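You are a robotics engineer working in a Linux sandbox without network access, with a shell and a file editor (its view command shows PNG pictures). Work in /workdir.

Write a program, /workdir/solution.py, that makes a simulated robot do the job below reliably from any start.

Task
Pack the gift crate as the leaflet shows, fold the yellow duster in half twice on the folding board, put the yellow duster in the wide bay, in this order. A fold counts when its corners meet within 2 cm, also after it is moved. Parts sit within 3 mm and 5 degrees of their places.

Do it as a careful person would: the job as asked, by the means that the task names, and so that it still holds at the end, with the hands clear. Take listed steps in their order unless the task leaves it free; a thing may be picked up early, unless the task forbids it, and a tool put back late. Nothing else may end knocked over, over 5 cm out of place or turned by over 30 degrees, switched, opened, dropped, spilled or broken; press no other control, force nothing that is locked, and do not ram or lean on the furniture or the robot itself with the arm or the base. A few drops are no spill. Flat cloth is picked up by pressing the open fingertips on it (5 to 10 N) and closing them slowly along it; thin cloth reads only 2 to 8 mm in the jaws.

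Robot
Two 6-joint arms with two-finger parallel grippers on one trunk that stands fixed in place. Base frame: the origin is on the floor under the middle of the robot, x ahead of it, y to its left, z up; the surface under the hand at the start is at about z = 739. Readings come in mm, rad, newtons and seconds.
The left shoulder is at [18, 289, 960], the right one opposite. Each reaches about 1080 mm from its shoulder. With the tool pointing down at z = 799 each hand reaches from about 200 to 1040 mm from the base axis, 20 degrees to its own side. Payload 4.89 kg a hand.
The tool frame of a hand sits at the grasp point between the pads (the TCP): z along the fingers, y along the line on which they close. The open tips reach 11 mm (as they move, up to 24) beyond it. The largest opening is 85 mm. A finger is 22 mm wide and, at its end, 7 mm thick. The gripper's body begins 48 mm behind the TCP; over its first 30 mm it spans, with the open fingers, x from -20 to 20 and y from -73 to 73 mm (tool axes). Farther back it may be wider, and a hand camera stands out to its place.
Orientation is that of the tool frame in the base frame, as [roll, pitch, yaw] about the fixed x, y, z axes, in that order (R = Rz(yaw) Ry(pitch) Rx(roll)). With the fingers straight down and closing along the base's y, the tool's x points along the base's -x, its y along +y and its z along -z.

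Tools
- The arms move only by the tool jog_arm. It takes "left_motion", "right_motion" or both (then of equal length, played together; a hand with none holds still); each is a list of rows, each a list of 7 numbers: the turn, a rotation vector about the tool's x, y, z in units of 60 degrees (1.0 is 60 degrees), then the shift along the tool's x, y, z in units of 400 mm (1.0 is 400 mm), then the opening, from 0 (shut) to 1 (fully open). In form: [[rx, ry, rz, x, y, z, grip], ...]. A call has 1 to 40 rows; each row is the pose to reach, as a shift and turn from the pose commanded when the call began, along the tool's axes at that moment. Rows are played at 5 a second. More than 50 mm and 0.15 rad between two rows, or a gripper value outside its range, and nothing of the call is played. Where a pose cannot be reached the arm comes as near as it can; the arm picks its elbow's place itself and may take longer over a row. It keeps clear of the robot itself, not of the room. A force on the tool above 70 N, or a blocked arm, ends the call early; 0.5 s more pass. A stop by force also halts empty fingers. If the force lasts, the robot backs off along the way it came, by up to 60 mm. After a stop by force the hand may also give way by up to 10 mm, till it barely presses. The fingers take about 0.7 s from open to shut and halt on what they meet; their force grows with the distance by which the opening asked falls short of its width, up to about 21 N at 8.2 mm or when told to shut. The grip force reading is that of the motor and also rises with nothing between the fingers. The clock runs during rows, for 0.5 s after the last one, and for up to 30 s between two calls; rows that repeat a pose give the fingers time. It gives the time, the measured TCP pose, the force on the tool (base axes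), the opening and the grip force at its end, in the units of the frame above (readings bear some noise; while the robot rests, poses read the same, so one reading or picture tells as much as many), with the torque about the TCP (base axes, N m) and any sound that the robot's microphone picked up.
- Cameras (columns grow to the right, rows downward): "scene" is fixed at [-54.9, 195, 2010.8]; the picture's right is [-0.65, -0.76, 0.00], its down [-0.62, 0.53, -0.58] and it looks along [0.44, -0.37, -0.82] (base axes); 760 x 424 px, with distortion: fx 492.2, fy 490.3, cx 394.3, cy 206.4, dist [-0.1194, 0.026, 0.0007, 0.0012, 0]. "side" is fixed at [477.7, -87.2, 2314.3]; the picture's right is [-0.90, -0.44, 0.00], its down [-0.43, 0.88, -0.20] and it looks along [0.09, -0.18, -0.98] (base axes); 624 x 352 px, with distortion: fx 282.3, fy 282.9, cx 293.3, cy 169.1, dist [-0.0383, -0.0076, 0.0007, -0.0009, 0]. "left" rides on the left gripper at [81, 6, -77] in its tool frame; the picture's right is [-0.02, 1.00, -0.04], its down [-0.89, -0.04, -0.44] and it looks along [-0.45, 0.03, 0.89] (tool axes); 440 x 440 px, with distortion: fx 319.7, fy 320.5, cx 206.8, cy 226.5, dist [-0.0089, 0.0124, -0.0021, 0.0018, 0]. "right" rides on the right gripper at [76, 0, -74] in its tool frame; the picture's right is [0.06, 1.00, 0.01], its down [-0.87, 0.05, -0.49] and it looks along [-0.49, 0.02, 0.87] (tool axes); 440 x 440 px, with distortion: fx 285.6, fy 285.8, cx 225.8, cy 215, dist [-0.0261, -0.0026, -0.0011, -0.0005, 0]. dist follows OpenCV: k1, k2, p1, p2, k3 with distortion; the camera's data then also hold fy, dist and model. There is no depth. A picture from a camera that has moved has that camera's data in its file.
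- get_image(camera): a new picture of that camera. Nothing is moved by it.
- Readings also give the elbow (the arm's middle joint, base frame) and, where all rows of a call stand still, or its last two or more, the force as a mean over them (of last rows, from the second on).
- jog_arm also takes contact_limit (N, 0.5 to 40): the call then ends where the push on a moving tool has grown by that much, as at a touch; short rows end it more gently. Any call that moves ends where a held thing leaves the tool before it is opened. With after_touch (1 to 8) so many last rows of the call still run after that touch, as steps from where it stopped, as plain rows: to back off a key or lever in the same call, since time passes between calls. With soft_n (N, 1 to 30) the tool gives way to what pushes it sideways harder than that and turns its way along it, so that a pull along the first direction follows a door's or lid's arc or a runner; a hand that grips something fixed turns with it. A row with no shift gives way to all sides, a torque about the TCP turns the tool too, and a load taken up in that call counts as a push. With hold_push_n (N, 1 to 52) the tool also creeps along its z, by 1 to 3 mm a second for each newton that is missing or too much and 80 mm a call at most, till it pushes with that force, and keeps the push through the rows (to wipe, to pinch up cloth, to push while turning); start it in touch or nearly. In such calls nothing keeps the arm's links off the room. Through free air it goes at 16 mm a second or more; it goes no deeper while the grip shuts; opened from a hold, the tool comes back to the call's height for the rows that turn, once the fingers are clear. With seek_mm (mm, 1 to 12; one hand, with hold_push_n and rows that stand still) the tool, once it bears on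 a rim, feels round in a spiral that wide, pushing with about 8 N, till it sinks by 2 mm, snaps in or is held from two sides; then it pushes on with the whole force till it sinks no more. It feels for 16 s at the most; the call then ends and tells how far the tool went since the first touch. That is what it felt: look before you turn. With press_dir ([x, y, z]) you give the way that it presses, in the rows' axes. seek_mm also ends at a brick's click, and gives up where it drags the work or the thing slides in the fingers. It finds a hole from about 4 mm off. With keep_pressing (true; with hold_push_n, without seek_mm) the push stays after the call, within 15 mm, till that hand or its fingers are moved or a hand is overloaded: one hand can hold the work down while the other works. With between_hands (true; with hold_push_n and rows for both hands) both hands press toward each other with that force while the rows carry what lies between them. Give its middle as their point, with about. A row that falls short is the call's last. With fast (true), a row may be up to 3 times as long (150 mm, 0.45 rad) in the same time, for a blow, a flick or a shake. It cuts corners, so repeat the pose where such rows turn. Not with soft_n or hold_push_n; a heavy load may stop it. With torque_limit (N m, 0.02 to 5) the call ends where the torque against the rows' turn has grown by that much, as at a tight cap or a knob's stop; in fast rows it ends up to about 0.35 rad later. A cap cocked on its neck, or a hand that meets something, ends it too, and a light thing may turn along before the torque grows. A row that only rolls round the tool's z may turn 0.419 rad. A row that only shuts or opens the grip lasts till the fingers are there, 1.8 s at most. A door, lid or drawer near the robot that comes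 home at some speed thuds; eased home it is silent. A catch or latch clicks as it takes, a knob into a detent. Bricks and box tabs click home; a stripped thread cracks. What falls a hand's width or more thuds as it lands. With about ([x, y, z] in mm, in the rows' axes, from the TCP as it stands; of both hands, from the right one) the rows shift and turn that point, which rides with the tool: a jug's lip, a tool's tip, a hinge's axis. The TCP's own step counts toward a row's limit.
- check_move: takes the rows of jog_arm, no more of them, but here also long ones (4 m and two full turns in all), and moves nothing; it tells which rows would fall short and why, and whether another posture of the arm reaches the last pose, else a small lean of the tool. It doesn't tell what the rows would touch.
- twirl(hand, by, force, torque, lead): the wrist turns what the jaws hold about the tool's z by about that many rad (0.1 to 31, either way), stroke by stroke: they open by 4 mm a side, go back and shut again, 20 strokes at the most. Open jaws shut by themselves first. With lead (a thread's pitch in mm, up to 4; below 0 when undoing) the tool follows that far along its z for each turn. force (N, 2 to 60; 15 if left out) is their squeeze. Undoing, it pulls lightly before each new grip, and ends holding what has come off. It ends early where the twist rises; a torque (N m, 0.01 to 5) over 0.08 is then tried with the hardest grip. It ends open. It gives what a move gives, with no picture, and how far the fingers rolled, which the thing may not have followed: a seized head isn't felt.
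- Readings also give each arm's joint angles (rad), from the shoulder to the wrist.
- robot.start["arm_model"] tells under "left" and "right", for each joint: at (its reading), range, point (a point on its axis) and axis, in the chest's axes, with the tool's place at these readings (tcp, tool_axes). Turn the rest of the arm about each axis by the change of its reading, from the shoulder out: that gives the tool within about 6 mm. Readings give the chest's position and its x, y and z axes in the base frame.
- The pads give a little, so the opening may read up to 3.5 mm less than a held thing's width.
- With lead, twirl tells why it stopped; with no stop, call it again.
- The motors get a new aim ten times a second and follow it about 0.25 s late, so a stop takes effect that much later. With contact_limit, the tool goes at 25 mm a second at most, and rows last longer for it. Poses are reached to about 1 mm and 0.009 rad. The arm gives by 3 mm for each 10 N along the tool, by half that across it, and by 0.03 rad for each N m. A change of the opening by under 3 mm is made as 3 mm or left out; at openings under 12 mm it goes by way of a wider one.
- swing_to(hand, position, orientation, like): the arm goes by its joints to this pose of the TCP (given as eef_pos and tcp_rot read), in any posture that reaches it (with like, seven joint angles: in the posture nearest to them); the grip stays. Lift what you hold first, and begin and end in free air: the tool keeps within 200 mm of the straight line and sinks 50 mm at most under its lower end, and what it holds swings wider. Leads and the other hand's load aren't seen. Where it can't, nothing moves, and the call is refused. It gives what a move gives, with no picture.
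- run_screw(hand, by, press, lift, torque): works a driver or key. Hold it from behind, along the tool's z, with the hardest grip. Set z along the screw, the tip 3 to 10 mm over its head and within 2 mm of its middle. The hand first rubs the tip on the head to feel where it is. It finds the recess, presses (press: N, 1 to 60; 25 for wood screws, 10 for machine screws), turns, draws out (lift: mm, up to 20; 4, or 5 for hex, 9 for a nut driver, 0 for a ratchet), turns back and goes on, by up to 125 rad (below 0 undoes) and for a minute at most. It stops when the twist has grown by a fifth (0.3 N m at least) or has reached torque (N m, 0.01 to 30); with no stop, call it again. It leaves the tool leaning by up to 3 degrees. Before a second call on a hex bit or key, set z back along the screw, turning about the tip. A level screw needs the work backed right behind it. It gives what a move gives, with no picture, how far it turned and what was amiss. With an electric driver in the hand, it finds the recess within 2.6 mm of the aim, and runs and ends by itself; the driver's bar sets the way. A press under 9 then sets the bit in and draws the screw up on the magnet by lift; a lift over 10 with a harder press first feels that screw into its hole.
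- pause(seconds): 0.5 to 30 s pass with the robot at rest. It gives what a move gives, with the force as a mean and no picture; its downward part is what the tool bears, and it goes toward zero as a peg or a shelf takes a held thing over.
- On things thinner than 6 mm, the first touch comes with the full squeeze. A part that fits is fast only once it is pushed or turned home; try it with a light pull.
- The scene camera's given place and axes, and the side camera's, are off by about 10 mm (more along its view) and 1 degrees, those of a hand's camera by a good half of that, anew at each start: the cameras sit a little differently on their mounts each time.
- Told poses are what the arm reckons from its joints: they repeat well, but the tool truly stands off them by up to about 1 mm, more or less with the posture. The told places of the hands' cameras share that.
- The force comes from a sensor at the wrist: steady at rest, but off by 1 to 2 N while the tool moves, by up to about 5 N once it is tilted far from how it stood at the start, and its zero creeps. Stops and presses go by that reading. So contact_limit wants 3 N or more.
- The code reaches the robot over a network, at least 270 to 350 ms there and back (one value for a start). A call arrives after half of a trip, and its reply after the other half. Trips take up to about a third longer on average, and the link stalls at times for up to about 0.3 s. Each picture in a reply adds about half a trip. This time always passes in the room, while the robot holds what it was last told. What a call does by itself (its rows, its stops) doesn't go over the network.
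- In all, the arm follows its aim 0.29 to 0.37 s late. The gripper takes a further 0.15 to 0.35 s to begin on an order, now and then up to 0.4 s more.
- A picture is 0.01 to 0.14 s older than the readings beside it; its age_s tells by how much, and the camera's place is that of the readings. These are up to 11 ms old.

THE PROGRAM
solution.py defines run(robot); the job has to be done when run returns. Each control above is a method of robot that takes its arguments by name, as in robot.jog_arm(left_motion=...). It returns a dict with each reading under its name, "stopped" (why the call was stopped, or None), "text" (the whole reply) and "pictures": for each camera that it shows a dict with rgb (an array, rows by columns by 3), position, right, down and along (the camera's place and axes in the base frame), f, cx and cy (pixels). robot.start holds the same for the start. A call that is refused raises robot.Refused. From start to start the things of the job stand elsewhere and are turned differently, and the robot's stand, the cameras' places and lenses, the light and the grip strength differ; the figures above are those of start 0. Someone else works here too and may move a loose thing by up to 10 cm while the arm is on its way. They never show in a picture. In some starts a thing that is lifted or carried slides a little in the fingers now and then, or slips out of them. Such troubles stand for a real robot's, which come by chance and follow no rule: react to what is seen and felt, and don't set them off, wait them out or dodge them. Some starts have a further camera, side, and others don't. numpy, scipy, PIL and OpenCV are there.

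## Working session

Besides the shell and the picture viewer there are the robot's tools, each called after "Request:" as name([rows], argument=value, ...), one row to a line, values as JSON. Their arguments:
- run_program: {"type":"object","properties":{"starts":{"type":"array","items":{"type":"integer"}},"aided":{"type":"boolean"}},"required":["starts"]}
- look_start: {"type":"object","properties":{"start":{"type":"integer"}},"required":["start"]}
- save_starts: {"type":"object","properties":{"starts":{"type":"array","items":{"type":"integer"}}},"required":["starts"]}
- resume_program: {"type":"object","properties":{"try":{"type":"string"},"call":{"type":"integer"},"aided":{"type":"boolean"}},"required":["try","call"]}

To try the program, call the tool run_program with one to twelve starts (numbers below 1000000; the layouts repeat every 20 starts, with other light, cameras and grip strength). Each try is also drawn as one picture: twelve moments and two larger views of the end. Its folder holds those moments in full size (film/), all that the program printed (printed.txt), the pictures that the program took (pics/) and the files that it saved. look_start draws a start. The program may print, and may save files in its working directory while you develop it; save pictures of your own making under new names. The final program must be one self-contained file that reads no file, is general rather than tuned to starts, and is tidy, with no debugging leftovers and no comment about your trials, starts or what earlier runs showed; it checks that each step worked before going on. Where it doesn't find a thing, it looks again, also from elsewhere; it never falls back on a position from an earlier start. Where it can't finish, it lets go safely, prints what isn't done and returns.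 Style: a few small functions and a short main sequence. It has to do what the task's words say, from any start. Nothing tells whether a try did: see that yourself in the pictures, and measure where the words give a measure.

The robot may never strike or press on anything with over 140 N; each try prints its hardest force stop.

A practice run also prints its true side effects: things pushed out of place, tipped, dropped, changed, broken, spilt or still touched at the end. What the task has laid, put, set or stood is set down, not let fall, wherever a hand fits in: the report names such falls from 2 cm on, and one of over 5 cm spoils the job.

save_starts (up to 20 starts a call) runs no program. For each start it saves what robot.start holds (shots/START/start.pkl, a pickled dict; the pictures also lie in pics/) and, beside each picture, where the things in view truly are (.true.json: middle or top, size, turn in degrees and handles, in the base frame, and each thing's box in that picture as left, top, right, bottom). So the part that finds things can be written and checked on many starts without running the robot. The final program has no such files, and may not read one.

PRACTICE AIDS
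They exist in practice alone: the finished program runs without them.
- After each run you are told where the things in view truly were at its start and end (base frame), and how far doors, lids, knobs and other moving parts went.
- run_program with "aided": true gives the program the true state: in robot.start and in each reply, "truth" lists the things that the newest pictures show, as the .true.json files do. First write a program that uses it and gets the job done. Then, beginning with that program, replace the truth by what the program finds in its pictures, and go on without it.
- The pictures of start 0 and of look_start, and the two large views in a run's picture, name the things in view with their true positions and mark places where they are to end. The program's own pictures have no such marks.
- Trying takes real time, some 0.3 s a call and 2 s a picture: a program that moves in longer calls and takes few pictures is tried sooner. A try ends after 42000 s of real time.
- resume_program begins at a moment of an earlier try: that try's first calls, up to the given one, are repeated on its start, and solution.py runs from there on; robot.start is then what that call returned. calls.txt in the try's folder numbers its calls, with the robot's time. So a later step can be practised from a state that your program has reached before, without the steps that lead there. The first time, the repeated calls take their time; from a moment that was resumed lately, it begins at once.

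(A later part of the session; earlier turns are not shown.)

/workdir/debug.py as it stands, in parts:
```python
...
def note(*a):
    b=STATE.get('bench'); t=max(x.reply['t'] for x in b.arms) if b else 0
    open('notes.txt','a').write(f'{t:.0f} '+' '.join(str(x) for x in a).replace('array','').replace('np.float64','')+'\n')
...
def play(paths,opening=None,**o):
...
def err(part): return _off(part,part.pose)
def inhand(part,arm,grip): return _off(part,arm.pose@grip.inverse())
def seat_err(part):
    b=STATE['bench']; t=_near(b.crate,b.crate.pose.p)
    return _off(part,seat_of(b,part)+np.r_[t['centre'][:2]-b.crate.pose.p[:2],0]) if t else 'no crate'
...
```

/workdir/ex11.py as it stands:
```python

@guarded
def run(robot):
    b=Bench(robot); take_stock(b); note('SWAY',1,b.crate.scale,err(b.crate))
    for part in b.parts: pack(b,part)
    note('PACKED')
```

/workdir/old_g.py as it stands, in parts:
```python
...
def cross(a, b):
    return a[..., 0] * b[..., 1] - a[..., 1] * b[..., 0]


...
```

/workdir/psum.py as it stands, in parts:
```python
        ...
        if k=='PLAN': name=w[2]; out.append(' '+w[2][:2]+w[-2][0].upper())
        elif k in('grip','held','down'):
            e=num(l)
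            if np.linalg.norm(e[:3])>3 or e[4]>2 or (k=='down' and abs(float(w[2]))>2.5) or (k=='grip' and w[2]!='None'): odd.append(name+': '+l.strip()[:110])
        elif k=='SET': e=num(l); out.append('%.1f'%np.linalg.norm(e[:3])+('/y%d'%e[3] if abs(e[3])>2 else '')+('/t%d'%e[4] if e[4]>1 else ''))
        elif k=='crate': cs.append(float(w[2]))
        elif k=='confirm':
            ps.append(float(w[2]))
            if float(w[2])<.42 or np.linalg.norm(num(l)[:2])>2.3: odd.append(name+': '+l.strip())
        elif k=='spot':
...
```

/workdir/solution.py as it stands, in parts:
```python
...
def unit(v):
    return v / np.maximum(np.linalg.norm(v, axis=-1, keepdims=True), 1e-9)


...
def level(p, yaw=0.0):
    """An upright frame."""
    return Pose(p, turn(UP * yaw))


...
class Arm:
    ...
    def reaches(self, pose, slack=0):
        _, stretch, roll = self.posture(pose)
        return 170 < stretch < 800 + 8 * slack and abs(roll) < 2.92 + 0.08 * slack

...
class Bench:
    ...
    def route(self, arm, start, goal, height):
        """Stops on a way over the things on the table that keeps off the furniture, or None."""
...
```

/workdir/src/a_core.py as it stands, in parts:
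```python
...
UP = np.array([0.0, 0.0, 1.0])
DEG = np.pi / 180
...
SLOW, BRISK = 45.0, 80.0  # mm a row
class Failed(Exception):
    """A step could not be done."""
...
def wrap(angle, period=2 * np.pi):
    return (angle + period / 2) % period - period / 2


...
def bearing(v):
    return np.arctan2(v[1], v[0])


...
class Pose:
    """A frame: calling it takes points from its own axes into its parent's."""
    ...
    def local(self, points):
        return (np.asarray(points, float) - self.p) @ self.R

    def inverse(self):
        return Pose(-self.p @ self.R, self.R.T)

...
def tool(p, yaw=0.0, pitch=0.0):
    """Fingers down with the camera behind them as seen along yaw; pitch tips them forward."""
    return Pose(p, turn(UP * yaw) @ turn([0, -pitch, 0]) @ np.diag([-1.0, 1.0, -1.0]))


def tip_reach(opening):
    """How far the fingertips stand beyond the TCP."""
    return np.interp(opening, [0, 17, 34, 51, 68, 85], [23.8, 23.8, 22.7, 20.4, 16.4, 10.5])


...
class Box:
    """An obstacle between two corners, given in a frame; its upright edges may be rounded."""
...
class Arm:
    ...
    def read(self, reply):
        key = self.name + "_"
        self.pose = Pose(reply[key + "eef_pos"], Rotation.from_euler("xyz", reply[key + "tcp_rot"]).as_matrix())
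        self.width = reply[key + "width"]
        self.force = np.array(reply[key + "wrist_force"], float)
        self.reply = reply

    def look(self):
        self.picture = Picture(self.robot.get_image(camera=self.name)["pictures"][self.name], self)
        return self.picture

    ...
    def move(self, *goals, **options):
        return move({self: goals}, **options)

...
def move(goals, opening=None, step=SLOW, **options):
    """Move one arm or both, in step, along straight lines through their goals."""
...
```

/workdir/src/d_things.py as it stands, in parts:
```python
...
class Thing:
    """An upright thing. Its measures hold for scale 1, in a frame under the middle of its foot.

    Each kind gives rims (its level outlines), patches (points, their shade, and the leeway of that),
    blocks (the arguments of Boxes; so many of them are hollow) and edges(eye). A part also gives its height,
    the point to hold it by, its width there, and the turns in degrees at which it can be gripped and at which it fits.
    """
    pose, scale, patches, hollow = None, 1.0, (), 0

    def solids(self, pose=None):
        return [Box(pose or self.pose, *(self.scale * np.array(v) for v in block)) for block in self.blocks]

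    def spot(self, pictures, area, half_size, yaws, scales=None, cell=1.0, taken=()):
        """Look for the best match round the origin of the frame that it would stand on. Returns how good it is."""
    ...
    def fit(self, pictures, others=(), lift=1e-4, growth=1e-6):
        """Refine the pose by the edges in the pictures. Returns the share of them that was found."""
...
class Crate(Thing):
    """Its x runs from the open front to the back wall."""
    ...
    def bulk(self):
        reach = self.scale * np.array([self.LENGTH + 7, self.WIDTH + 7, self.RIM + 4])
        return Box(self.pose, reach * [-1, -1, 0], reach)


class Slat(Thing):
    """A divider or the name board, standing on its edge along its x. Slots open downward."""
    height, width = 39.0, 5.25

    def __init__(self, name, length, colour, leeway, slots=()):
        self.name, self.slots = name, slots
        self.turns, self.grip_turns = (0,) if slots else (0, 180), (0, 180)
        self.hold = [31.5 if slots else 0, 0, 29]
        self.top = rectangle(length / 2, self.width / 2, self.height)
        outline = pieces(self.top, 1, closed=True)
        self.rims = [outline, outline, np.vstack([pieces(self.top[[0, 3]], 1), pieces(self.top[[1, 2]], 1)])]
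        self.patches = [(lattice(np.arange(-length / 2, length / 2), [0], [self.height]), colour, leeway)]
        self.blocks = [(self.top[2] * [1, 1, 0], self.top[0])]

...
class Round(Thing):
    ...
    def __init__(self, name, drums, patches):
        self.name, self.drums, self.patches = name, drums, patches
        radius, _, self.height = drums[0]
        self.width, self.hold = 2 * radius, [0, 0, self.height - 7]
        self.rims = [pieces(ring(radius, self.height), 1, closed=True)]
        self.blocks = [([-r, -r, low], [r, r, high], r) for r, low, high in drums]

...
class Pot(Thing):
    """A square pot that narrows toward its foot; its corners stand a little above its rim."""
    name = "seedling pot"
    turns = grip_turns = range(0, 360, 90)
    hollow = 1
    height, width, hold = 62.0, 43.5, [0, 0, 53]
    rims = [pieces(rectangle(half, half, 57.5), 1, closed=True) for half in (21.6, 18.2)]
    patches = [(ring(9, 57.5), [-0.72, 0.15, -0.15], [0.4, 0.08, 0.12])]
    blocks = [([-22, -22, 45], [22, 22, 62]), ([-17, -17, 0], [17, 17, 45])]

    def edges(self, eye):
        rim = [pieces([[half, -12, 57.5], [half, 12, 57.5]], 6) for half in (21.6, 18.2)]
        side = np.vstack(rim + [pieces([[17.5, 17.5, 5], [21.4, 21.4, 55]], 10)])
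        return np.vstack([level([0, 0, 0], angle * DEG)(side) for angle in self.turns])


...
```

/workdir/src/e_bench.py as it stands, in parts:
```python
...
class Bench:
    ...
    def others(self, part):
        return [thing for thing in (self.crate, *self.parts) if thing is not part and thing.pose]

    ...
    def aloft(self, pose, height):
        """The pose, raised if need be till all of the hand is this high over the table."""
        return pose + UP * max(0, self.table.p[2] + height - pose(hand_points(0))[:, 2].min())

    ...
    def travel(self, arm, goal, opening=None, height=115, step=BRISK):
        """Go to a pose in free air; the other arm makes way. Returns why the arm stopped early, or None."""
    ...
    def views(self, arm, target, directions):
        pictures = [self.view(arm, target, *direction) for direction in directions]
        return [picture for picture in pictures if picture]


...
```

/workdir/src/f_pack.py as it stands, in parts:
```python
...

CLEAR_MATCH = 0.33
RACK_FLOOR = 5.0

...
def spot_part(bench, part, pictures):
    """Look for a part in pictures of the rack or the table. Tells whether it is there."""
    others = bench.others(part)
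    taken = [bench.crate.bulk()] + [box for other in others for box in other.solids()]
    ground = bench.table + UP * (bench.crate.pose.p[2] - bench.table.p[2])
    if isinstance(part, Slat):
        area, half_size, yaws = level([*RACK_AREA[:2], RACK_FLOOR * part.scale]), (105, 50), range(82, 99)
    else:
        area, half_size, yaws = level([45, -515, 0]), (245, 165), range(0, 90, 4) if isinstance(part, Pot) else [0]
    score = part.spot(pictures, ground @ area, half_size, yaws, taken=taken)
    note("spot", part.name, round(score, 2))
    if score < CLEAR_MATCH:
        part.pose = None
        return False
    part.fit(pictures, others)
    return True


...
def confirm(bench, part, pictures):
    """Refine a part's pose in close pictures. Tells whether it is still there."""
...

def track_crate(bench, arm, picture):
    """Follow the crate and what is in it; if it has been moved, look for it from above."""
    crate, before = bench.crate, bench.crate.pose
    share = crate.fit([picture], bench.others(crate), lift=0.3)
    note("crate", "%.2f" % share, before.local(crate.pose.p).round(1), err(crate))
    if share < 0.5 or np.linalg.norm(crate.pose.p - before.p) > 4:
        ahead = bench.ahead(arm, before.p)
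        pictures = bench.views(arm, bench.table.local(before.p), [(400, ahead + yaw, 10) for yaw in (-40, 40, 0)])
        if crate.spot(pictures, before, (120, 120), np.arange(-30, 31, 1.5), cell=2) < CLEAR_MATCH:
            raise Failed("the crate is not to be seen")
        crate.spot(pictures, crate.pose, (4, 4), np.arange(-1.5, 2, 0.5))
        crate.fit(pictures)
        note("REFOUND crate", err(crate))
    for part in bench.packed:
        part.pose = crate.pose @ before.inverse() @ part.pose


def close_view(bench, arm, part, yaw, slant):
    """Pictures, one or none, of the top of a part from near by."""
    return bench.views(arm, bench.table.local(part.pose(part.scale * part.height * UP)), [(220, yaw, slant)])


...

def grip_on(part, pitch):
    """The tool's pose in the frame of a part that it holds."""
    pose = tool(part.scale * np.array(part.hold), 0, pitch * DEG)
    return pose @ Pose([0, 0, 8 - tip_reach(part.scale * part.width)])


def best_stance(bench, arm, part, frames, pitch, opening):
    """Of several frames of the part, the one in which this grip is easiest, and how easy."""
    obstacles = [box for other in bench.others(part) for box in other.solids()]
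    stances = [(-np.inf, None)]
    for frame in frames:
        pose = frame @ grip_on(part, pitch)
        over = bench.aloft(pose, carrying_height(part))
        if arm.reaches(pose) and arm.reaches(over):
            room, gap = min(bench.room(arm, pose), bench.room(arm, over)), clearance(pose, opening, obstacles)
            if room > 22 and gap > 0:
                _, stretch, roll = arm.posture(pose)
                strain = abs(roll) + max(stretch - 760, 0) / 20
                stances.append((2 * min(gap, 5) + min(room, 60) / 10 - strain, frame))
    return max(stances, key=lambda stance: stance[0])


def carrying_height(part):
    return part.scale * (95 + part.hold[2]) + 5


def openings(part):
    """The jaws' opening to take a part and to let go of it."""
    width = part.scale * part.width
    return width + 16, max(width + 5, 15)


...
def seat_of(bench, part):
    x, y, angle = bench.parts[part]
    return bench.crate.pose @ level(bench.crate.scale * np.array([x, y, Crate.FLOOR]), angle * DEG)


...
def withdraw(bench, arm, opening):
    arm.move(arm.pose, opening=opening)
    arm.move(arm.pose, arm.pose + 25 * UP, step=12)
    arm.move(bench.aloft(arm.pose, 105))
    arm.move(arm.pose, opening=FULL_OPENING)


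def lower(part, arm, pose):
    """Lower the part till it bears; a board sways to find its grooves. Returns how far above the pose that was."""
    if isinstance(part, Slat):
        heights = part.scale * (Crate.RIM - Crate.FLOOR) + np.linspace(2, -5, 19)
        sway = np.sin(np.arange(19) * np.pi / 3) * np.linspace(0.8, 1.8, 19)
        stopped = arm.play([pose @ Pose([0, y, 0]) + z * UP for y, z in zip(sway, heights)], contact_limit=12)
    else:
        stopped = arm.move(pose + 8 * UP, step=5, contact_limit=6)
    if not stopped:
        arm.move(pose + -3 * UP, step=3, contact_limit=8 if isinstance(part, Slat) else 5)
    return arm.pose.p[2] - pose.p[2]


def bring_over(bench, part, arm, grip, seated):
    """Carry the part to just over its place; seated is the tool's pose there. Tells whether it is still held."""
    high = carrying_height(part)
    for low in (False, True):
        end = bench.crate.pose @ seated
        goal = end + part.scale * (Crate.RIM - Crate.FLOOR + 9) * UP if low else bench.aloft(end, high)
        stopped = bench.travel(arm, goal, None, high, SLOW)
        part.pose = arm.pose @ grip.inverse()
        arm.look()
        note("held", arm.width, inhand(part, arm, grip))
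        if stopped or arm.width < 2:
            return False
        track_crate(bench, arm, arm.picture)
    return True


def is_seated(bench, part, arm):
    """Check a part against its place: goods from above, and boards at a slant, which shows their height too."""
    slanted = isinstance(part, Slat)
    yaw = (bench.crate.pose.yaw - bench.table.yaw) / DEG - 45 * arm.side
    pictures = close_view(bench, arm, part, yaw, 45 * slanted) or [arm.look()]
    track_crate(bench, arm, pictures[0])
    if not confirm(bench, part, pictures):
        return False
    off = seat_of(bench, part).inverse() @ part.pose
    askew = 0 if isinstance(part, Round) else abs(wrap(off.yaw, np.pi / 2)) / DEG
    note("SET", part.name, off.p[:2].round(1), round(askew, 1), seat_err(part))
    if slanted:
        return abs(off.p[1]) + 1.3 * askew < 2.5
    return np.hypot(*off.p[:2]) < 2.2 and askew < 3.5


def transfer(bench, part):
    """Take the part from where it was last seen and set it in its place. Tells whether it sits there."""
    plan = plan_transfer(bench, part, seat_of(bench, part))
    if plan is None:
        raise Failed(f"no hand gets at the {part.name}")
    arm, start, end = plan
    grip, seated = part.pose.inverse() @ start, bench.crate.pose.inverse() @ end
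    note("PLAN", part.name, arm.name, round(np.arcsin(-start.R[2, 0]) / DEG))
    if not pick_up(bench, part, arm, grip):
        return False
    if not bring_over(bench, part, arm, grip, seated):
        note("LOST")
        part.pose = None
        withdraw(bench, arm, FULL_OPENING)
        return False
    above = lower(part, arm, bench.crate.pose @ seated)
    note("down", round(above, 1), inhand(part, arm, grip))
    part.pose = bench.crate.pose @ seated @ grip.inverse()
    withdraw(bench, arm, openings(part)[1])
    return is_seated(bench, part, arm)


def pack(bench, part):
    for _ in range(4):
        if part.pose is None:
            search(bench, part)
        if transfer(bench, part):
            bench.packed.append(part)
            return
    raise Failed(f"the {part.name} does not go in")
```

```bash
cd /workdir && grep -n "LOST\|held\|!!\|>>" runs/030_start26/notes.txt | head -20; grep -n "LOST\|!!\|>>" runs/030_start2[13]/notes.txt | head; cat t_last.py; sed -n 1,40p runs/030_start26/notes.txt | tail -22
```

```text
19:130 held 5.1 (0.1 0.4 -1.2 y0 t0)
21:132 held 5.1 (0.6 0.3 -0.9 y-0 t0)
31:168 !! right stopped in row 7 (right hand): the held thing left the tool; the commanded pose is now the measured one [  79.91 -151.02    0.15] move travel
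32:168 >> heard: thud
33:168 held 0.0 (-58.6 -76.9 -130.3 y7 t118)
34:168 LOST
runs/030_start21/notes.txt:19:126 !! right stopped in row 3 (right hand): the held thing left the tool; the commanded pose is now the measured one [0.2 0.1 0.3] move pick_up
runs/030_start21/notes.txt:21:130 LOST
runs/030_start21/notes.txt:39:207 !! right stopped in row 4 (right hand): the held thing left the tool; the commanded pose is now the measured one [ 100.24 -201.96   -0.18] move travel
runs/030_start21/notes.txt:41:207 LOST
from dev import *
exec(use('a_'))
# t_last.py SCALE dir:t,t ...
ims=[]
for a in sys.argv[2:]:
    d,ts=a.split(':'); L=list(looks(globals(),'runs/'+d))
    for t in ts.split(','):
        p,l=min(L,key=lambda x:abs(x[1]['t']-int(t))); im=p.rgb[::-1,::-1].astype(float); im=np.uint8(255*np.clip(im/np.percentile(im,99),0,1)**.8).copy(); cv2.putText(im,f'{d} {l["t"]:.0f}',(3,432),0,.6,(0,255,255),2); ims.append(im)
sc=float(sys.argv[1]); save('v/a.png',cv2.resize(tile(ims,min(len(ims),int(1800/440/sc))),None,fx=sc,fy=sc,interpolation=cv2.INTER_AREA))
130 held 5.1 (0.1 0.4 -1.2 y0 t0)
130 crate 0.94 [ 0.2  0.  -0.1] (-1.2 -0.3 -1.0 y-0 t0)
132 held 5.1 (0.6 0.3 -0.9 y-0 t0)
132 crate 1.00 [-0.5  0.6  0.1] (-0.7 -0.9 -1.1 y-0 t0)
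142 down 0.6 (-0.2 1.1 -1.6 y-0 t0)
151 crate 0.98 [-0.2 -0.5 -0. ] (-1.7 0.4 -1.1 y-0 t0)
151 confirm 0.72 0.00 [ 0.1  0.2 -0. ] (-0.5 1.0 -1.0 y-0 t0)
151 SET long divider [ 0.5 -0. ] 0.0 (-0.5 -0.7 -1.0 y-0 t0)
151 PLAN long divider right -20
156 confirm 0.69 0.96 [ 0.4 -0.2  0. ] (0.6 -0.2 -1.4 y0 t0)
156 confirm 0.70 0.98 [ 0.1 -0.1  0. ] (0.5 -0.1 -1.5 y0 t0)
165 grip None 5.1 (0.5 0.8 -1.5 y0 t0)
168 !! right stopped in row 7 (right hand): the held thing left the tool; the commanded pose is now the measured one [  79.91 -151.02    0.15] move travel
168 >> heard: thud
168 held 0.0 (-58.6 -76.9 -130.3 y7 t118)
168 LOST
183 spot long divider 0.3
188 spot long divider 0.31
196 spot long divider 0.34
196 PLAN long divider right -10
203 confirm 0.06 0.14 [-0.7 -5.1  0. ] (-19.9 -33.7 -15.4 y-3 t118)
211 spot long divider 0.34
```

```bash
cd /workdir && python3 - <<'E'
import re
p='src/d_things.py'; s=open(p).read()
s=s.replace("""    the point to hold it by, its width there, and the turns""","""    the lowest point that fingertips may reach on it, its width there, and the turns""")
s=s.replace("self.hold = [31.5 if slots else 0, 0, 29]","self.hold = [31.5 if slots else 0, 0, 12.5]")
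s=s.replace("self.width, self.hold = 2 * radius, [0, 0, self.height - 7]","self.width, self.hold = 2 * radius, [0, 0, max(self.height - 20, 43.5)]")
s=s.replace("height, width, hold = 62.0, 43.5, [0, 0, 53]","height, width, hold = 62.0, 43.5, [0, 0, 43.5]")
s=s.replace('''        return Box(self.pose, reach * [-1, -1, 0], reach)
''','''        return Box(self.pose, reach * [-1, -1, 0], reach)

    def bay(self):
        """The frame on the floor in the middle of the wide bay."""
        return self.pose @ Pose(self.scale * np.array([np.mean(self.SIDE_GROOVES[1:]), 0, self.FLOOR]))
''')
open(p,'w').write(s)

p='src/f_pack.py'; s=open(p).read()
s=s.replace("CLEAR_MATCH = 0.33\n","CLEAR_MATCH, FAINT_MATCH = 0.38, 0.2\n")
s=s.replace("""    if score < CLEAR_MATCH:
        part.pose = None
    return part.pose is not None""","""    if score < FAINT_MATCH:
        part.pose = None
    return part.pose is not None""")
a=s.index("def track_crate"); b=s.index("def close_view")
s=s[:a]+'''def track_crate(bench, arm, picture, leeway=0.0):
    """Follow the crate and what is in it, once it is off by the leeway. Tells whether the picture was enough."""
    crate, before = bench.crate, bench.crate.pose
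    share = crate.fit([picture], bench.others(crate), lift=0.3)
    shift = np.linalg.norm(crate.pose.p - before.p)
    note("crate", "%.2f" % share, before.local(crate.pose.p).round(1), err(crate))
    steady = share > 0.4 and shift < 4
    if not steady:
        ahead = bench.ahead(arm, before.p)
        pictures = bench.views(arm, bench.table.local(before.p), [(400, ahead + yaw, 10, 180) for yaw in (-40, 40, 0)])
        if crate.spot(pictures, before, (120, 120), np.arange(-30, 31, 1.5), cell=2) < FAINT_MATCH:
            raise Failed("the crate is not to be seen")
        crate.spot(pictures, crate.pose, (4, 4), np.arange(-1.5, 2, 0.5))
        crate.fit(pictures)
        note("REFOUND crate", err(crate))
    elif shift < leeway:
        crate.pose = before
    for part in bench.packed:
        part.pose = crate.pose @ before.inverse() @ part.pose
    return steady


'''+s[b:]
a=s.index("def grip_on"); b=s.index("def best_stance")
s=s[:a]+'''def grip_on(part, pitch):
    """The tool's pose in the frame of a part that it holds as deeply as it may."""
    depth = part.scale * (part.height - part.hold[2])
    pose = tool(part.scale * np.array(part.hold) + depth / 2 * UP, 0, pitch * DEG)
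    past_middle = (depth / 2 - 11 * abs(np.sin(pitch * DEG))) / np.cos(pitch * DEG)
    return pose @ Pose([0, 0, past_middle - tip_reach(part.scale * part.width)])


'''+s[b:]
s=s.replace("return part.scale * (95 + part.hold[2]) + 5","return part.scale * (105 + part.hold[2]) + 10")
a=s.index("def bring_over"); b=s.index("def transfer")
s=s[:a]+'''def bring_over(bench, part, arm, grip, seated):
    """Carry the part to just over its place; seated is the tool's pose there. Tells whether it is still held."""
    high, sightings = carrying_height(part), 0
    for _ in range(6):
        end = bench.crate.pose @ seated
        goal = end + part.scale * (Crate.RIM - Crate.FLOOR + 9) * UP if sightings else bench.aloft(end, high)
        stopped = bench.travel(arm, goal, None, high, SLOW)
        part.pose = arm.pose @ grip.inverse()
        arm.look()
        note("held", arm.width, inhand(part, arm, grip))
        if stopped or arm.width < 2:
            return False
        steady = track_crate(bench, arm, arm.picture, leeway=0 if isinstance(part, Slat) else 2.5)
        sightings = sightings + 1 if steady else 0
        if sightings == 2:
            break
    return True


def press_home(bench, slat, arm):
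    """Press on a board with the shut fingers. Returns how far its top stands above where it belongs."""
    top = slat.pose(slat.scale * np.array([slat.hold[0], 0, slat.height]))
    lowest = arm.pose([np.clip(-110 * arm.pose.R[2, 0], -11, 11), 0, tip_reach(0)])
    touching = arm.pose + (top - lowest)
    arm.move(arm.pose, opening=0)
    if not arm.move(touching + 8 * UP, step=5, contact_limit=12):
        arm.move(touching + -6 * UP, step=3, contact_limit=8)
    return arm.pose.p[2] - touching.p[2]


def is_seated(bench, part, arm):
    """Check a part against its place from above, and a board's height by touch."""
    over = arm.pose
    pictures = close_view(bench, arm, part, (bearing(-over.R[:, 0]) - bench.table.yaw) / DEG, 0) or [arm.look()]
    track_crate(bench, arm, pictures[0])
    if not confirm(bench, part, pictures):
        return False
    off = seat_of(bench, part).inverse() @ part.pose
    askew = 0 if isinstance(part, Round) else abs(wrap(off.yaw, np.pi / 2)) / DEG
    note("SET", part.name, off.p[:2].round(1), round(askew, 1), seat_err(part))
    if not isinstance(part, Slat):
        return np.hypot(*off.p[:2]) < 2.2 and askew < 3.5
    if abs(off.p[1]) + 1.3 * askew > 3.5:
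        return False
    bench.travel(arm, over, None, 105)
    proud = press_home(bench, part, arm)
    arm.move(over)
    note("home", round(proud, 1))
    return abs(proud) < 3.5


'''+s[b:]
open(p,'w').write(s)
s=open('psum.py').read()
s=s.replace("out.append('%.1f'%np.linalg.norm(e[:3])+","out.append('%.1f'%np.linalg.norm(e[:2])+('/z%d'%e[2] if abs(e[2])>3 else '')+")
s=s.replace("elif k=='crate':","elif k=='home': out.append('h%s'%w[2])\n        elif k=='crate':")
open('psum.py','w').write(s)
E
sed -i 's/    arm.move(bench.aloft(arm.pose, 105))\n    arm.move(arm.pose, opening=FULL_OPENING)//' src/f_pack.py
(python3 t_plan.py 0 1 2 3 4 5 6 7 8 9 > /tmp/p1 2>&1 &  python3 t_plan.py 10 11 12 13 14 15 16 17 18 19 > /tmp/p2 2>&1; wait); cat /tmp/p1 /tmp/p2
```

```text
0 R-20(8,9) R-20(9,9) R-10(6,9) R-10(9,9) R+0(9,5) R+0(9,9) R+10(9,9) R-20(9,4) R-20(9,4) R+10(9,4) R+0(9,9) 7s
1 R+0(9,9) R-20(9,9) R+0(9,9) R-10(8,6) R+0(9,5) R+0(9,9) R+0(9,9) R+0(8,3) R+0(9,3) R+10(9,5) R-20(9,9) 6s
2 L+0(8,9) L+0(9,9) L+0(7,9) L+0(9,9) L+0(9,5) L+0(9,9) L+0(9,9) L+20(9,5) L-20(9,5) L+10(9,4) L+0(9,9) 7s
3 L+0(7,9) L+0(7,9) L+0(8,9) L+0(7,9) L+0(9,4) L+0(9,9) L+0(9,9) L+20(9,4) L-20(9,4) L+10(9,3) L+0(9,9) 8s
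4 R-20(9,9) R-20(9,9) R-10(9,9) L+20(9,9) L+0(6,5) L+0(9,9) L+0(9,9) L+10(9,3) L+0(9,3) L+10(9,5) L+0(9,9) 7s
5 L+0(9,9) L+0(9,9) L+0(9,9) L+0(9,9) L+0(9,5) L+0(9,9) L+0(9,9) L+20(9,3) L+0(9,3) L+10(9,5) L+0(9,9) 7s
6 R-20(8,9) R-20(9,9) R+0(9,9) R-10(9,7) R+0(9,5) R+0(9,9) R+0(9,9) R+0(9,3) R+10(9,3) R+0(9,5) R+0(9,9) 7s
7 R-10(9,9) R-20(9,9) R-10(9,9) R-10(9,6) R+0(9,5) R+10(9,9) R+0(9,9) R+0(9,3) R+0(9,3) R+10(9,5) R+0(9,9) 6s
8 L+0(9,9) L+0(9,9) L+0(9,9) L+0(9,9) L+0(6,5) L+0(9,9) L+0(9,9) L+0(9,3) L+0(9,3) L+0(9,5) L+0(9,9) 7s
9 L+0(8,9) L+10(9,9) L+0(7,9) L+0(9,9) L+0(9,5) L+0(9,9) L+0(9,9) L+0(6,3) L-20(9,4) L+10(9,4) L+0(9,9) 7s
10 L+0(9,9) L+10(9,9) L+0(9,9) L+0(9,9) L+0(5,5) L+0(9,9) L+20(9,9) L+20(9,3) L+0(9,3) L+0(9,4) L+0(9,9) 8s
11 R-20(8,9) R-20(9,9) R+0(9,9) R-10(9,7) R+0(9,5) R+40(9,9) R+0(9,9) R+0(9,3) R-10(9,3) R+0(9,4) R+0(9,9) 7s
12 L+0(8,9) L+10(9,9) L+0(8,9) L+0(9,9) L+0(9,5) L+0(9,9) L+0(9,9) L+0(9,3) L+0(9,3) L+10(6,5) L+0(9,9) 7s
13 L+0(9,9) L+0(9,9) L+0(9,9) L+0(9,9) L+0(9,5) L+0(9,9) L+0(9,9) L+0(9,3) L+0(9,3) L+10(9,5) L+0(9,9) 7s
14 L+10(9,9) L+0(9,9) L+0(9,9) L-10(9,9) L+0(9,5) L+0(9,9) L+0(9,9) L+0(9,3) L+0(9,3) L+10(9,5) L+0(9,9) 7s
15 R-20(8,9) R+0(9,9) R-10(9,9) R-10(9,9) R+0(9,5) R+20(9,9) R+0(9,9) R+0(9,3) R+0(6,3) R+10(9,5) R-10(9,9) 7s
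16 R-20(9,9) R-20(9,9) R+0(9,9) R+0(9,9) R+0(9,5) R+0(9,9) R+40(9,9) R+0(9,3) R+0(9,3) R+10(9,5) R-20(9,9) 7s
17 R-20(7,9) R-10(9,9) R+0(8,9) R-10(9,5) R+0(9,5) R+0(9,9) R+0(9,9) R+20(7,4) R-20(9,4) R+10(9,4) R+0(9,9) 7s
18 L+10(9,9) L+10(9,9) L+0(9,9) L+0(9,9) L+0(5,5) L+0(9,9) L+0(9,9) L+20(9,3) L+0(9,3) L+0(9,5) L+0(9,9) 7s
19 R-20(8,9) R-10(9,9) R+0(9,9) R-10(9,6) R+0(7,5) R+0(9,9) R+0(9,9) R+30(9,5) R+0(9,3) R+10(9,5) R+0(9,9) 7s
```

```bash
cd /workdir && cat src/*.py debug.py ex11.py > solution.py && python3 -c "import ast;ast.parse(open('solution.py').read())"
```

```text
(no output)
```

Request:
run_program(starts=[21,23,26,27,28,29,30,32], aided=true)

```text
start 21: the simulator could not run this start; take another

start 23: the simulator could not run this start; take another

start 26: the simulator could not run this start; take another

start 27: the simulator could not run this start; take another

start 28: the simulator could not run this start; take another

start 29: the simulator could not run this start; take another

start 30: the simulator could not run this start; take another

start 32: the simulator could not run this start; take another
```

```bash
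cd /workdir && python3 psum.py 031
```

```text
(no output)
```

```bash
cd /workdir; ls -t runs | head -10; df -h /workdir /tmp | cat; du -sh runs; python3 -c "
import importlib.util as u
s=u.spec_from_file_location('s','solution.py'); m=u.module_from_spec(s); s.loader.exec_module(m); print(m.run)"
```

```text
030_start25
030_start21
030_start20
030_start24
030_start22
030_start23
030_start31
030_start26
029_start19
029_start18
Filesystem      Size  Used Avail Use% Mounted on
/dev/vda        252G  2.5G   79G   3% /
/dev/vda        252G  2.5G   79G   3% /
960M	runs
<function guarded.<locals>.run at 0x7f2374273380>
```

Request:
run_program(starts=[26], aided=true)

```text
start 26: the program ran to its end; ended at 338 s after 178 calls; force stops 0; side effects: none; picture: runs/032_start26/film.png
truly, at the start (base frame, mm): long pale divider middle [706.0, -343.0, 772.0], turned -98.0 degrees; short dark divider middle [632.0, -332.0, 772.0], turned -98.0 degrees; long pale divider middle [743.0, -348.0, 772.0], turned -98.0 degrees; short dark divider middle [669.0, -337.0, 772.0], turned -98.0 degrees; name board middle [595.0, -326.0, 772.0], turned -98.0 degrees; feed bottle middle [498.0, -251.0, 794.0], turned -137.0 degrees; twine spool middle [408.0, -335.0, 780.0], turned 154.0 degrees; oil bottle middle [444.0, -272.0, 794.0], turned 169.0 degrees; seedling pot middle [496.0, -358.0, 780.0], turned -133.0 degrees; wax jar middle [400.0, -399.0, 779.0], turned 157.0 degrees; seedling pot middle [648.0, -462.0, 780.0], turned 82.0 degrees; yellow duster middle [616.0, 173.0, 767.0], its own corners [[714.0, 225.0, 756.0], [708.0, 145.0, 758.0], [495.0, 153.0, 751.0], [634.0, 237.0, 770.0]], 31% lying open; folding board top [641.0, 182.0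, 751.0], turned -98.0 degrees; wide bay top [528.0, -111.0, 752.0], turned -99.0 degrees; gift crate middle [590.0, -121.0, 771.0], turned -99.0 degrees; wooden pot middle [763.0, -659.0, 1218.0], turned -96.0 degrees
truly, at the end (base frame, mm): long pale divider middle [686.0, -134.0, 773.0], turned -99.0 degrees; short dark divider middle [632.0, -332.0, 772.0], turned -98.0 degrees; long pale divider middle [625.0, -116.0, 796.0], turned -98.0 degrees; short dark divider middle [669.0, -337.0, 772.0], turned -98.0 degrees; name board middle [595.0, -326.0, 772.0], turned -98.0 degrees; feed bottle middle [498.0, -251.0, 794.0], turned -137.0 degrees; twine spool middle [408.0, -335.0, 780.0], turned 154.0 degrees; oil bottle middle [444.0, -272.0, 794.0], turned 169.0 degrees; seedling pot middle [496.0, -358.0, 780.0], turned -133.0 degrees; wax jar middle [400.0, -399.0, 779.0], turned 157.0 degrees; seedling pot middle [648.0, -462.0, 780.0], turned 82.0 degrees; yellow duster middle [616.0, 173.0, 767.0], its own corners [[714.0, 225.0, 756.0], [708.0, 145.0, 758.0], [495.0, 153.0, 751.0], [634.0, 237.0, 770.0]], 31% lying open; folding board top [641.0, 182.0, 751.0], turned -98.0 degrees; wide bay top [528.0, -111.0, 752.0], turned -99.0 degrees; gift crate middle [590.0, -120.0, 771.0], turned -99.0 degrees; leaflet middle [938.0, -231.0, 871.0], turned -105.0 degrees
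```

```bash
cd /workdir && tail -n +17 runs/032_start26/notes.txt | cut -c1-170 | head -60
```

```text
108 confirm 0.75 0.98 [-0.  -0.1  0. ] (0.3 -0.0 -1.8 y0 t0)
117 grip None 5.1 (0.2 0.7 -1.7 y1 t0)
122 held 5.1 (0.9 1.1 -1.1 y1 t0)
122 crate 0.96 [0.6 0.4 0. ] (-1.6 -0.6 -1.4 y-0 t0)
124 held 5.1 (0.8 0.2 -1.6 y0 t0)
124 crate 0.90 [-0.7  0.   0.1] (-1.0 -0.6 -1.5 y-0 t0)
134 down 2.7 (0.3 0.7 -4.1 y0 t0)
142 crate 0.85 [ 0.7 -0.1 -0.2] (-1.8 0.4 -1.3 y-0 t0)
142 confirm 0.79 0.00 [ 0.1 -0.2 -0. ] (0.9 0.8 -1.4 y1 t0)
142 SET long divider [0.3 0.5] 0.2 (0.7 -0.5 -1.2 y1 t0)
153 home -0.3
153 PLAN long divider right -20
158 confirm 0.68 0.96 [ 0.1 -0.4  0. ] (1.0 0.0 -1.8 y0 t0)
158 confirm 0.71 0.97 [ 0.1 -0.   0. ] (0.9 0.1 -1.8 y0 t0)
167 grip None 5.1 (0.7 0.9 -1.8 y0 t0)
172 held 5.1 (-0.2 0.6 -1.1 y-0 t0)
172 crate 0.83 [-0.8 -0.   0.1] (-1.0 0.5 -1.4 y-0 t0)
175 held 5.1 (0.5 0.7 -3.2 y-0 t0)
175 crate 0.77 [-0.7  0.1  0.1] (-0.3 0.4 -1.5 y-0 t0)
179 down 46.2 (0.8 0.8 -3.6 y-0 t1)
187 crate 0.90 [ 0.8 -0.   0. ] (-1.1 0.4 -1.5 y-0 t0)
187 confirm 0.35 0.01 [ 6.7 -0.4  0. ] (-9.2 0.5 34.6 y0 t5)
187 SET long divider [6.7 0.4] 0.4 (-3.0 -0.3 34.6 y1 t5)
195 home 35.4
195 PLAN long divider right 0
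200 confirm 0.37 0.00 [-4.9 -0.1  0. ] (-4.2 -0.4 33.6 y0 t5)
200 confirm 0.40 0.01 [-10.  -1.   0.] (5.8 0.6 33.6 y1 t5)
210 grip None 4.8 (6.3 0.1 33.6 y0 t5)
214 held 4.8 (6.2 0.6 34.2 y0 t4)
214 crate 0.82 [ 0.3 -0.2 -0. ] (-1.4 0.6 -1.4 y-0 t0)
216 held 4.8 (6.9 0.8 33.7 y0 t4)
216 crate 0.94 [-0.2 -0.1 -0.1] (-1.2 0.7 -1.4 y-0 t0)
225 down -0.8 (5.6 0.4 34.4 y0 t7)
234 crate 0.95 [ 0.3  0.4 -0.2] (-1.4 0.3 -1.2 y-0 t0)
234 confirm 0.57 0.62 [ 7.7  0.8 -0. ] (2.3 -0.0 21.7 y-0 t16)
234 SET long divider [7.3 1. ] 0.9 (9.2 -0.4 21.9 y-1 t16)
242 home 24.8
242 PLAN long divider right 0
249 confirm 0.65 0.98 [-0.8 -0.  -0. ] (3.1 0.0 21.7 y-0 t16)
249 confirm 0.64 0.98 [ 0.1 -0.1 -0. ] (2.9 0.1 21.7 y-0 t16)
259 grip None 5.1 (2.5 0.5 21.7 y0 t16)
262 held 5.1 (3.1 0.1 21.8 y0 t16)
262 crate 0.85 [-0.2 -0.2  0.1] (-1.3 0.5 -1.4 y-0 t0)
265 held 5.1 (2.9 0.6 22.5 y-0 t16)
265 crate 0.84 [-1.   0.1 -0.1] (-0.2 0.4 -1.3 y-0 t0)
274 down -0.9 (3.2 0.6 21.7 y0 t15)
283 crate 0.69 [0.9 0.3 0.1] (-1.1 0.1 -1.4 y-0 t0)
283 confirm 0.59 0.01 [-4.6  0.1 -0. ] (7.1 0.6 20.8 y-0 t15)
283 SET long divider [-5.  1.] 0.1 (2.0 0.5 20.7 y-0 t15)
291 home 23.7
291 PLAN long divider right 0
296 confirm 0.63 0.89 [-1.6  0.2 -0. ] (8.9 -0.6 20.8 y-1 t15)
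296 confirm 0.63 0.92 [-0.1 -0.3  0. ] (9.0 -0.3 20.8 y-0 t15)
305 grip None 5.1 (9.5 1.0 21.3 y-1 t15)
309 held 5.1 (9.3 0.9 20.7 y-0 t15)
309 crate 0.93 [-0.  -0.4 -0. ] (-1.1 0.5 -1.4 y-0 t0)
311 held 5.1 (9.9 0.8 21.5 y0 t14)
311 crate 0.93 [ 0.1  0.1 -0.1] (-1.3 0.5 -1.3 y-0 t0)
321 down 1.1 (9.2 0.5 21.7 y0 t16)
329 crate 0.86 [ 0.5  0.1 -0.1] (-1.7 0.4 -1.2 y-0 t0)
```

```bash
cd /workdir && python3 - <<'E'
p='src/f_pack.py'; s=open(p).read()
a=s.index("def lower("); b=s.index("def bring_over")
s=s[:a]+'''def touch_down(arm, pose, limit):
    """Go down to the pose till something bears. Returns how far above the pose that was."""
    if arm.pose.p[2] < pose.p[2] + 14 or not arm.move(pose + 8 * UP, step=4, contact_limit=limit):
        arm.move(pose + -4 * UP, step=3, contact_limit=limit)
    return arm.pose.p[2] - pose.p[2]


def sway(arm, pose, width):
    """Rock the two ends of a board from side to side, each at its own pace, while bearing down lightly."""
    beat = np.linspace(0, 1, 33)
    near, far = (width * np.sin(2 * np.pi * swings * beat) for swings in (4, 3))
    arm.play([level(pose.p + pose.R[:, 1] * (a + b) / 2 - depth * UP, (a - b) / 160) @ Pose(np.zeros(3), pose.R)
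              for a, b, depth in zip(near, far, 3.5 * beat)], contact_limit=14)


def slot_in(slat, arm, pose):
    """Lower a board into its grooves, feeling for them where it catches. Tells whether it went in."""
    above = touch_down(arm, pose, 5)
    for width, along in ((1.5, 0), (2.5, 0), (2, 3), (2, -3), (3.5, 0)):
        on_rim, before = above > 30 * slat.scale, above
        note("down", round(above, 1))
        if above < 4:
            break
        if on_rim:
            aim = pose + along * unit(np.cross(pose.R[:, 1], UP))
            arm.move(arm.pose + 3 * UP, aim + (above + 3) * UP, aim + above * UP, step=3)
        sway(arm, arm.pose, width if on_rim else 1.2)
        above = touch_down(arm, Pose([*arm.pose.p[:2], pose.p[2]], pose.R), 7)
        if not on_rim and before - above < 5:
            break
    return above < 30 * slat.scale


def set_in_bay(bench, part, arm, grip):
    """Stand the held part in the wide bay, where it can be taken afresh."""
    bay = bench.crate.bay() @ Pose([-8, 0, 0])
    for frame in (bay @ level([0, 0, 0], angle * DEG) for angle in part.grip_turns):
        over = bench.aloft(frame @ grip, carrying_height(part))
        if arm.reaches(frame @ grip) and bench.route(arm, arm.pose, over, carrying_height(part)):
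            bench.travel(arm, over, None, carrying_height(part), SLOW)
            touch_down(arm, frame @ grip, 10)
            part.pose = frame
            return withdraw(bench, arm, openings(part)[0])
    raise Failed(f"the {part.name} cannot be set down")


'''+s[b:]
s=s.replace("(Crate.RIM - Crate.FLOOR + 9)","(Crate.RIM - Crate.FLOOR + 20)")
s=s.replace('''    if not arm.move(touching + 8 * UP, step=5, contact_limit=12):
        arm.move(touching + -6 * UP, step=3, contact_limit=8)
    return arm.pose.p[2] - touching.p[2]
''','''    arm.move(touching + 48 * UP)
    return touch_down(arm, touching, 8)
''')
s=s.replace('''    note("home", round(proud, 1))
''','''    note("home", round(proud, 1))
    part.pose = part.pose + proud * UP
''')
s=s.replace("return abs(proud) < 3.5","return abs(proud) < 3")
a=s.index("    above = lower(part"); b=s.index("    part.pose = bench.crate.pose @ seated @ grip.inverse()")
s=s[:a]+'''    end = bench.crate.pose @ seated
    if not (slot_in(part, arm, end) if isinstance(part, Slat) else touch_down(arm, end, 5) < 25):
        note("BLOCKED", inhand(part, arm, grip))
        set_in_bay(bench, part, arm, grip)
        return False
    note("down", round(arm.pose.p[2] - end.p[2], 1), inhand(part, arm, grip))
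'''+s[b:]
s=s.replace("    for _ in range(4):\n        if part.pose is None","    for _ in range(6):\n        if part.pose is None")
open(p,'w').write(s)
s=open('psum.py').read()
s=s.replace("        elif k in('grip','held','down'):","        elif k=='down' and len(w)==3:\n            if float(w[2])>4: out.append('~%d,'%float(w[2]))\n        elif k in('grip','held','down'):")
s=s.replace("if np.linalg.norm(e[:3])>3 or e[4]>2 or (k=='down' and abs(float(w[2]))>2.5) or","if k=='down' and (np.linalg.norm(e[:3])>4 or e[4]>2 or abs(float(w[2]))>3) or")
s=s.replace("if float(w[2])<.42 or","if float(w[2])<.33 or")
open('psum.py','w').write(s)
E
cat src/*.py debug.py ex11.py > solution.py
```

```text
(no output)
```

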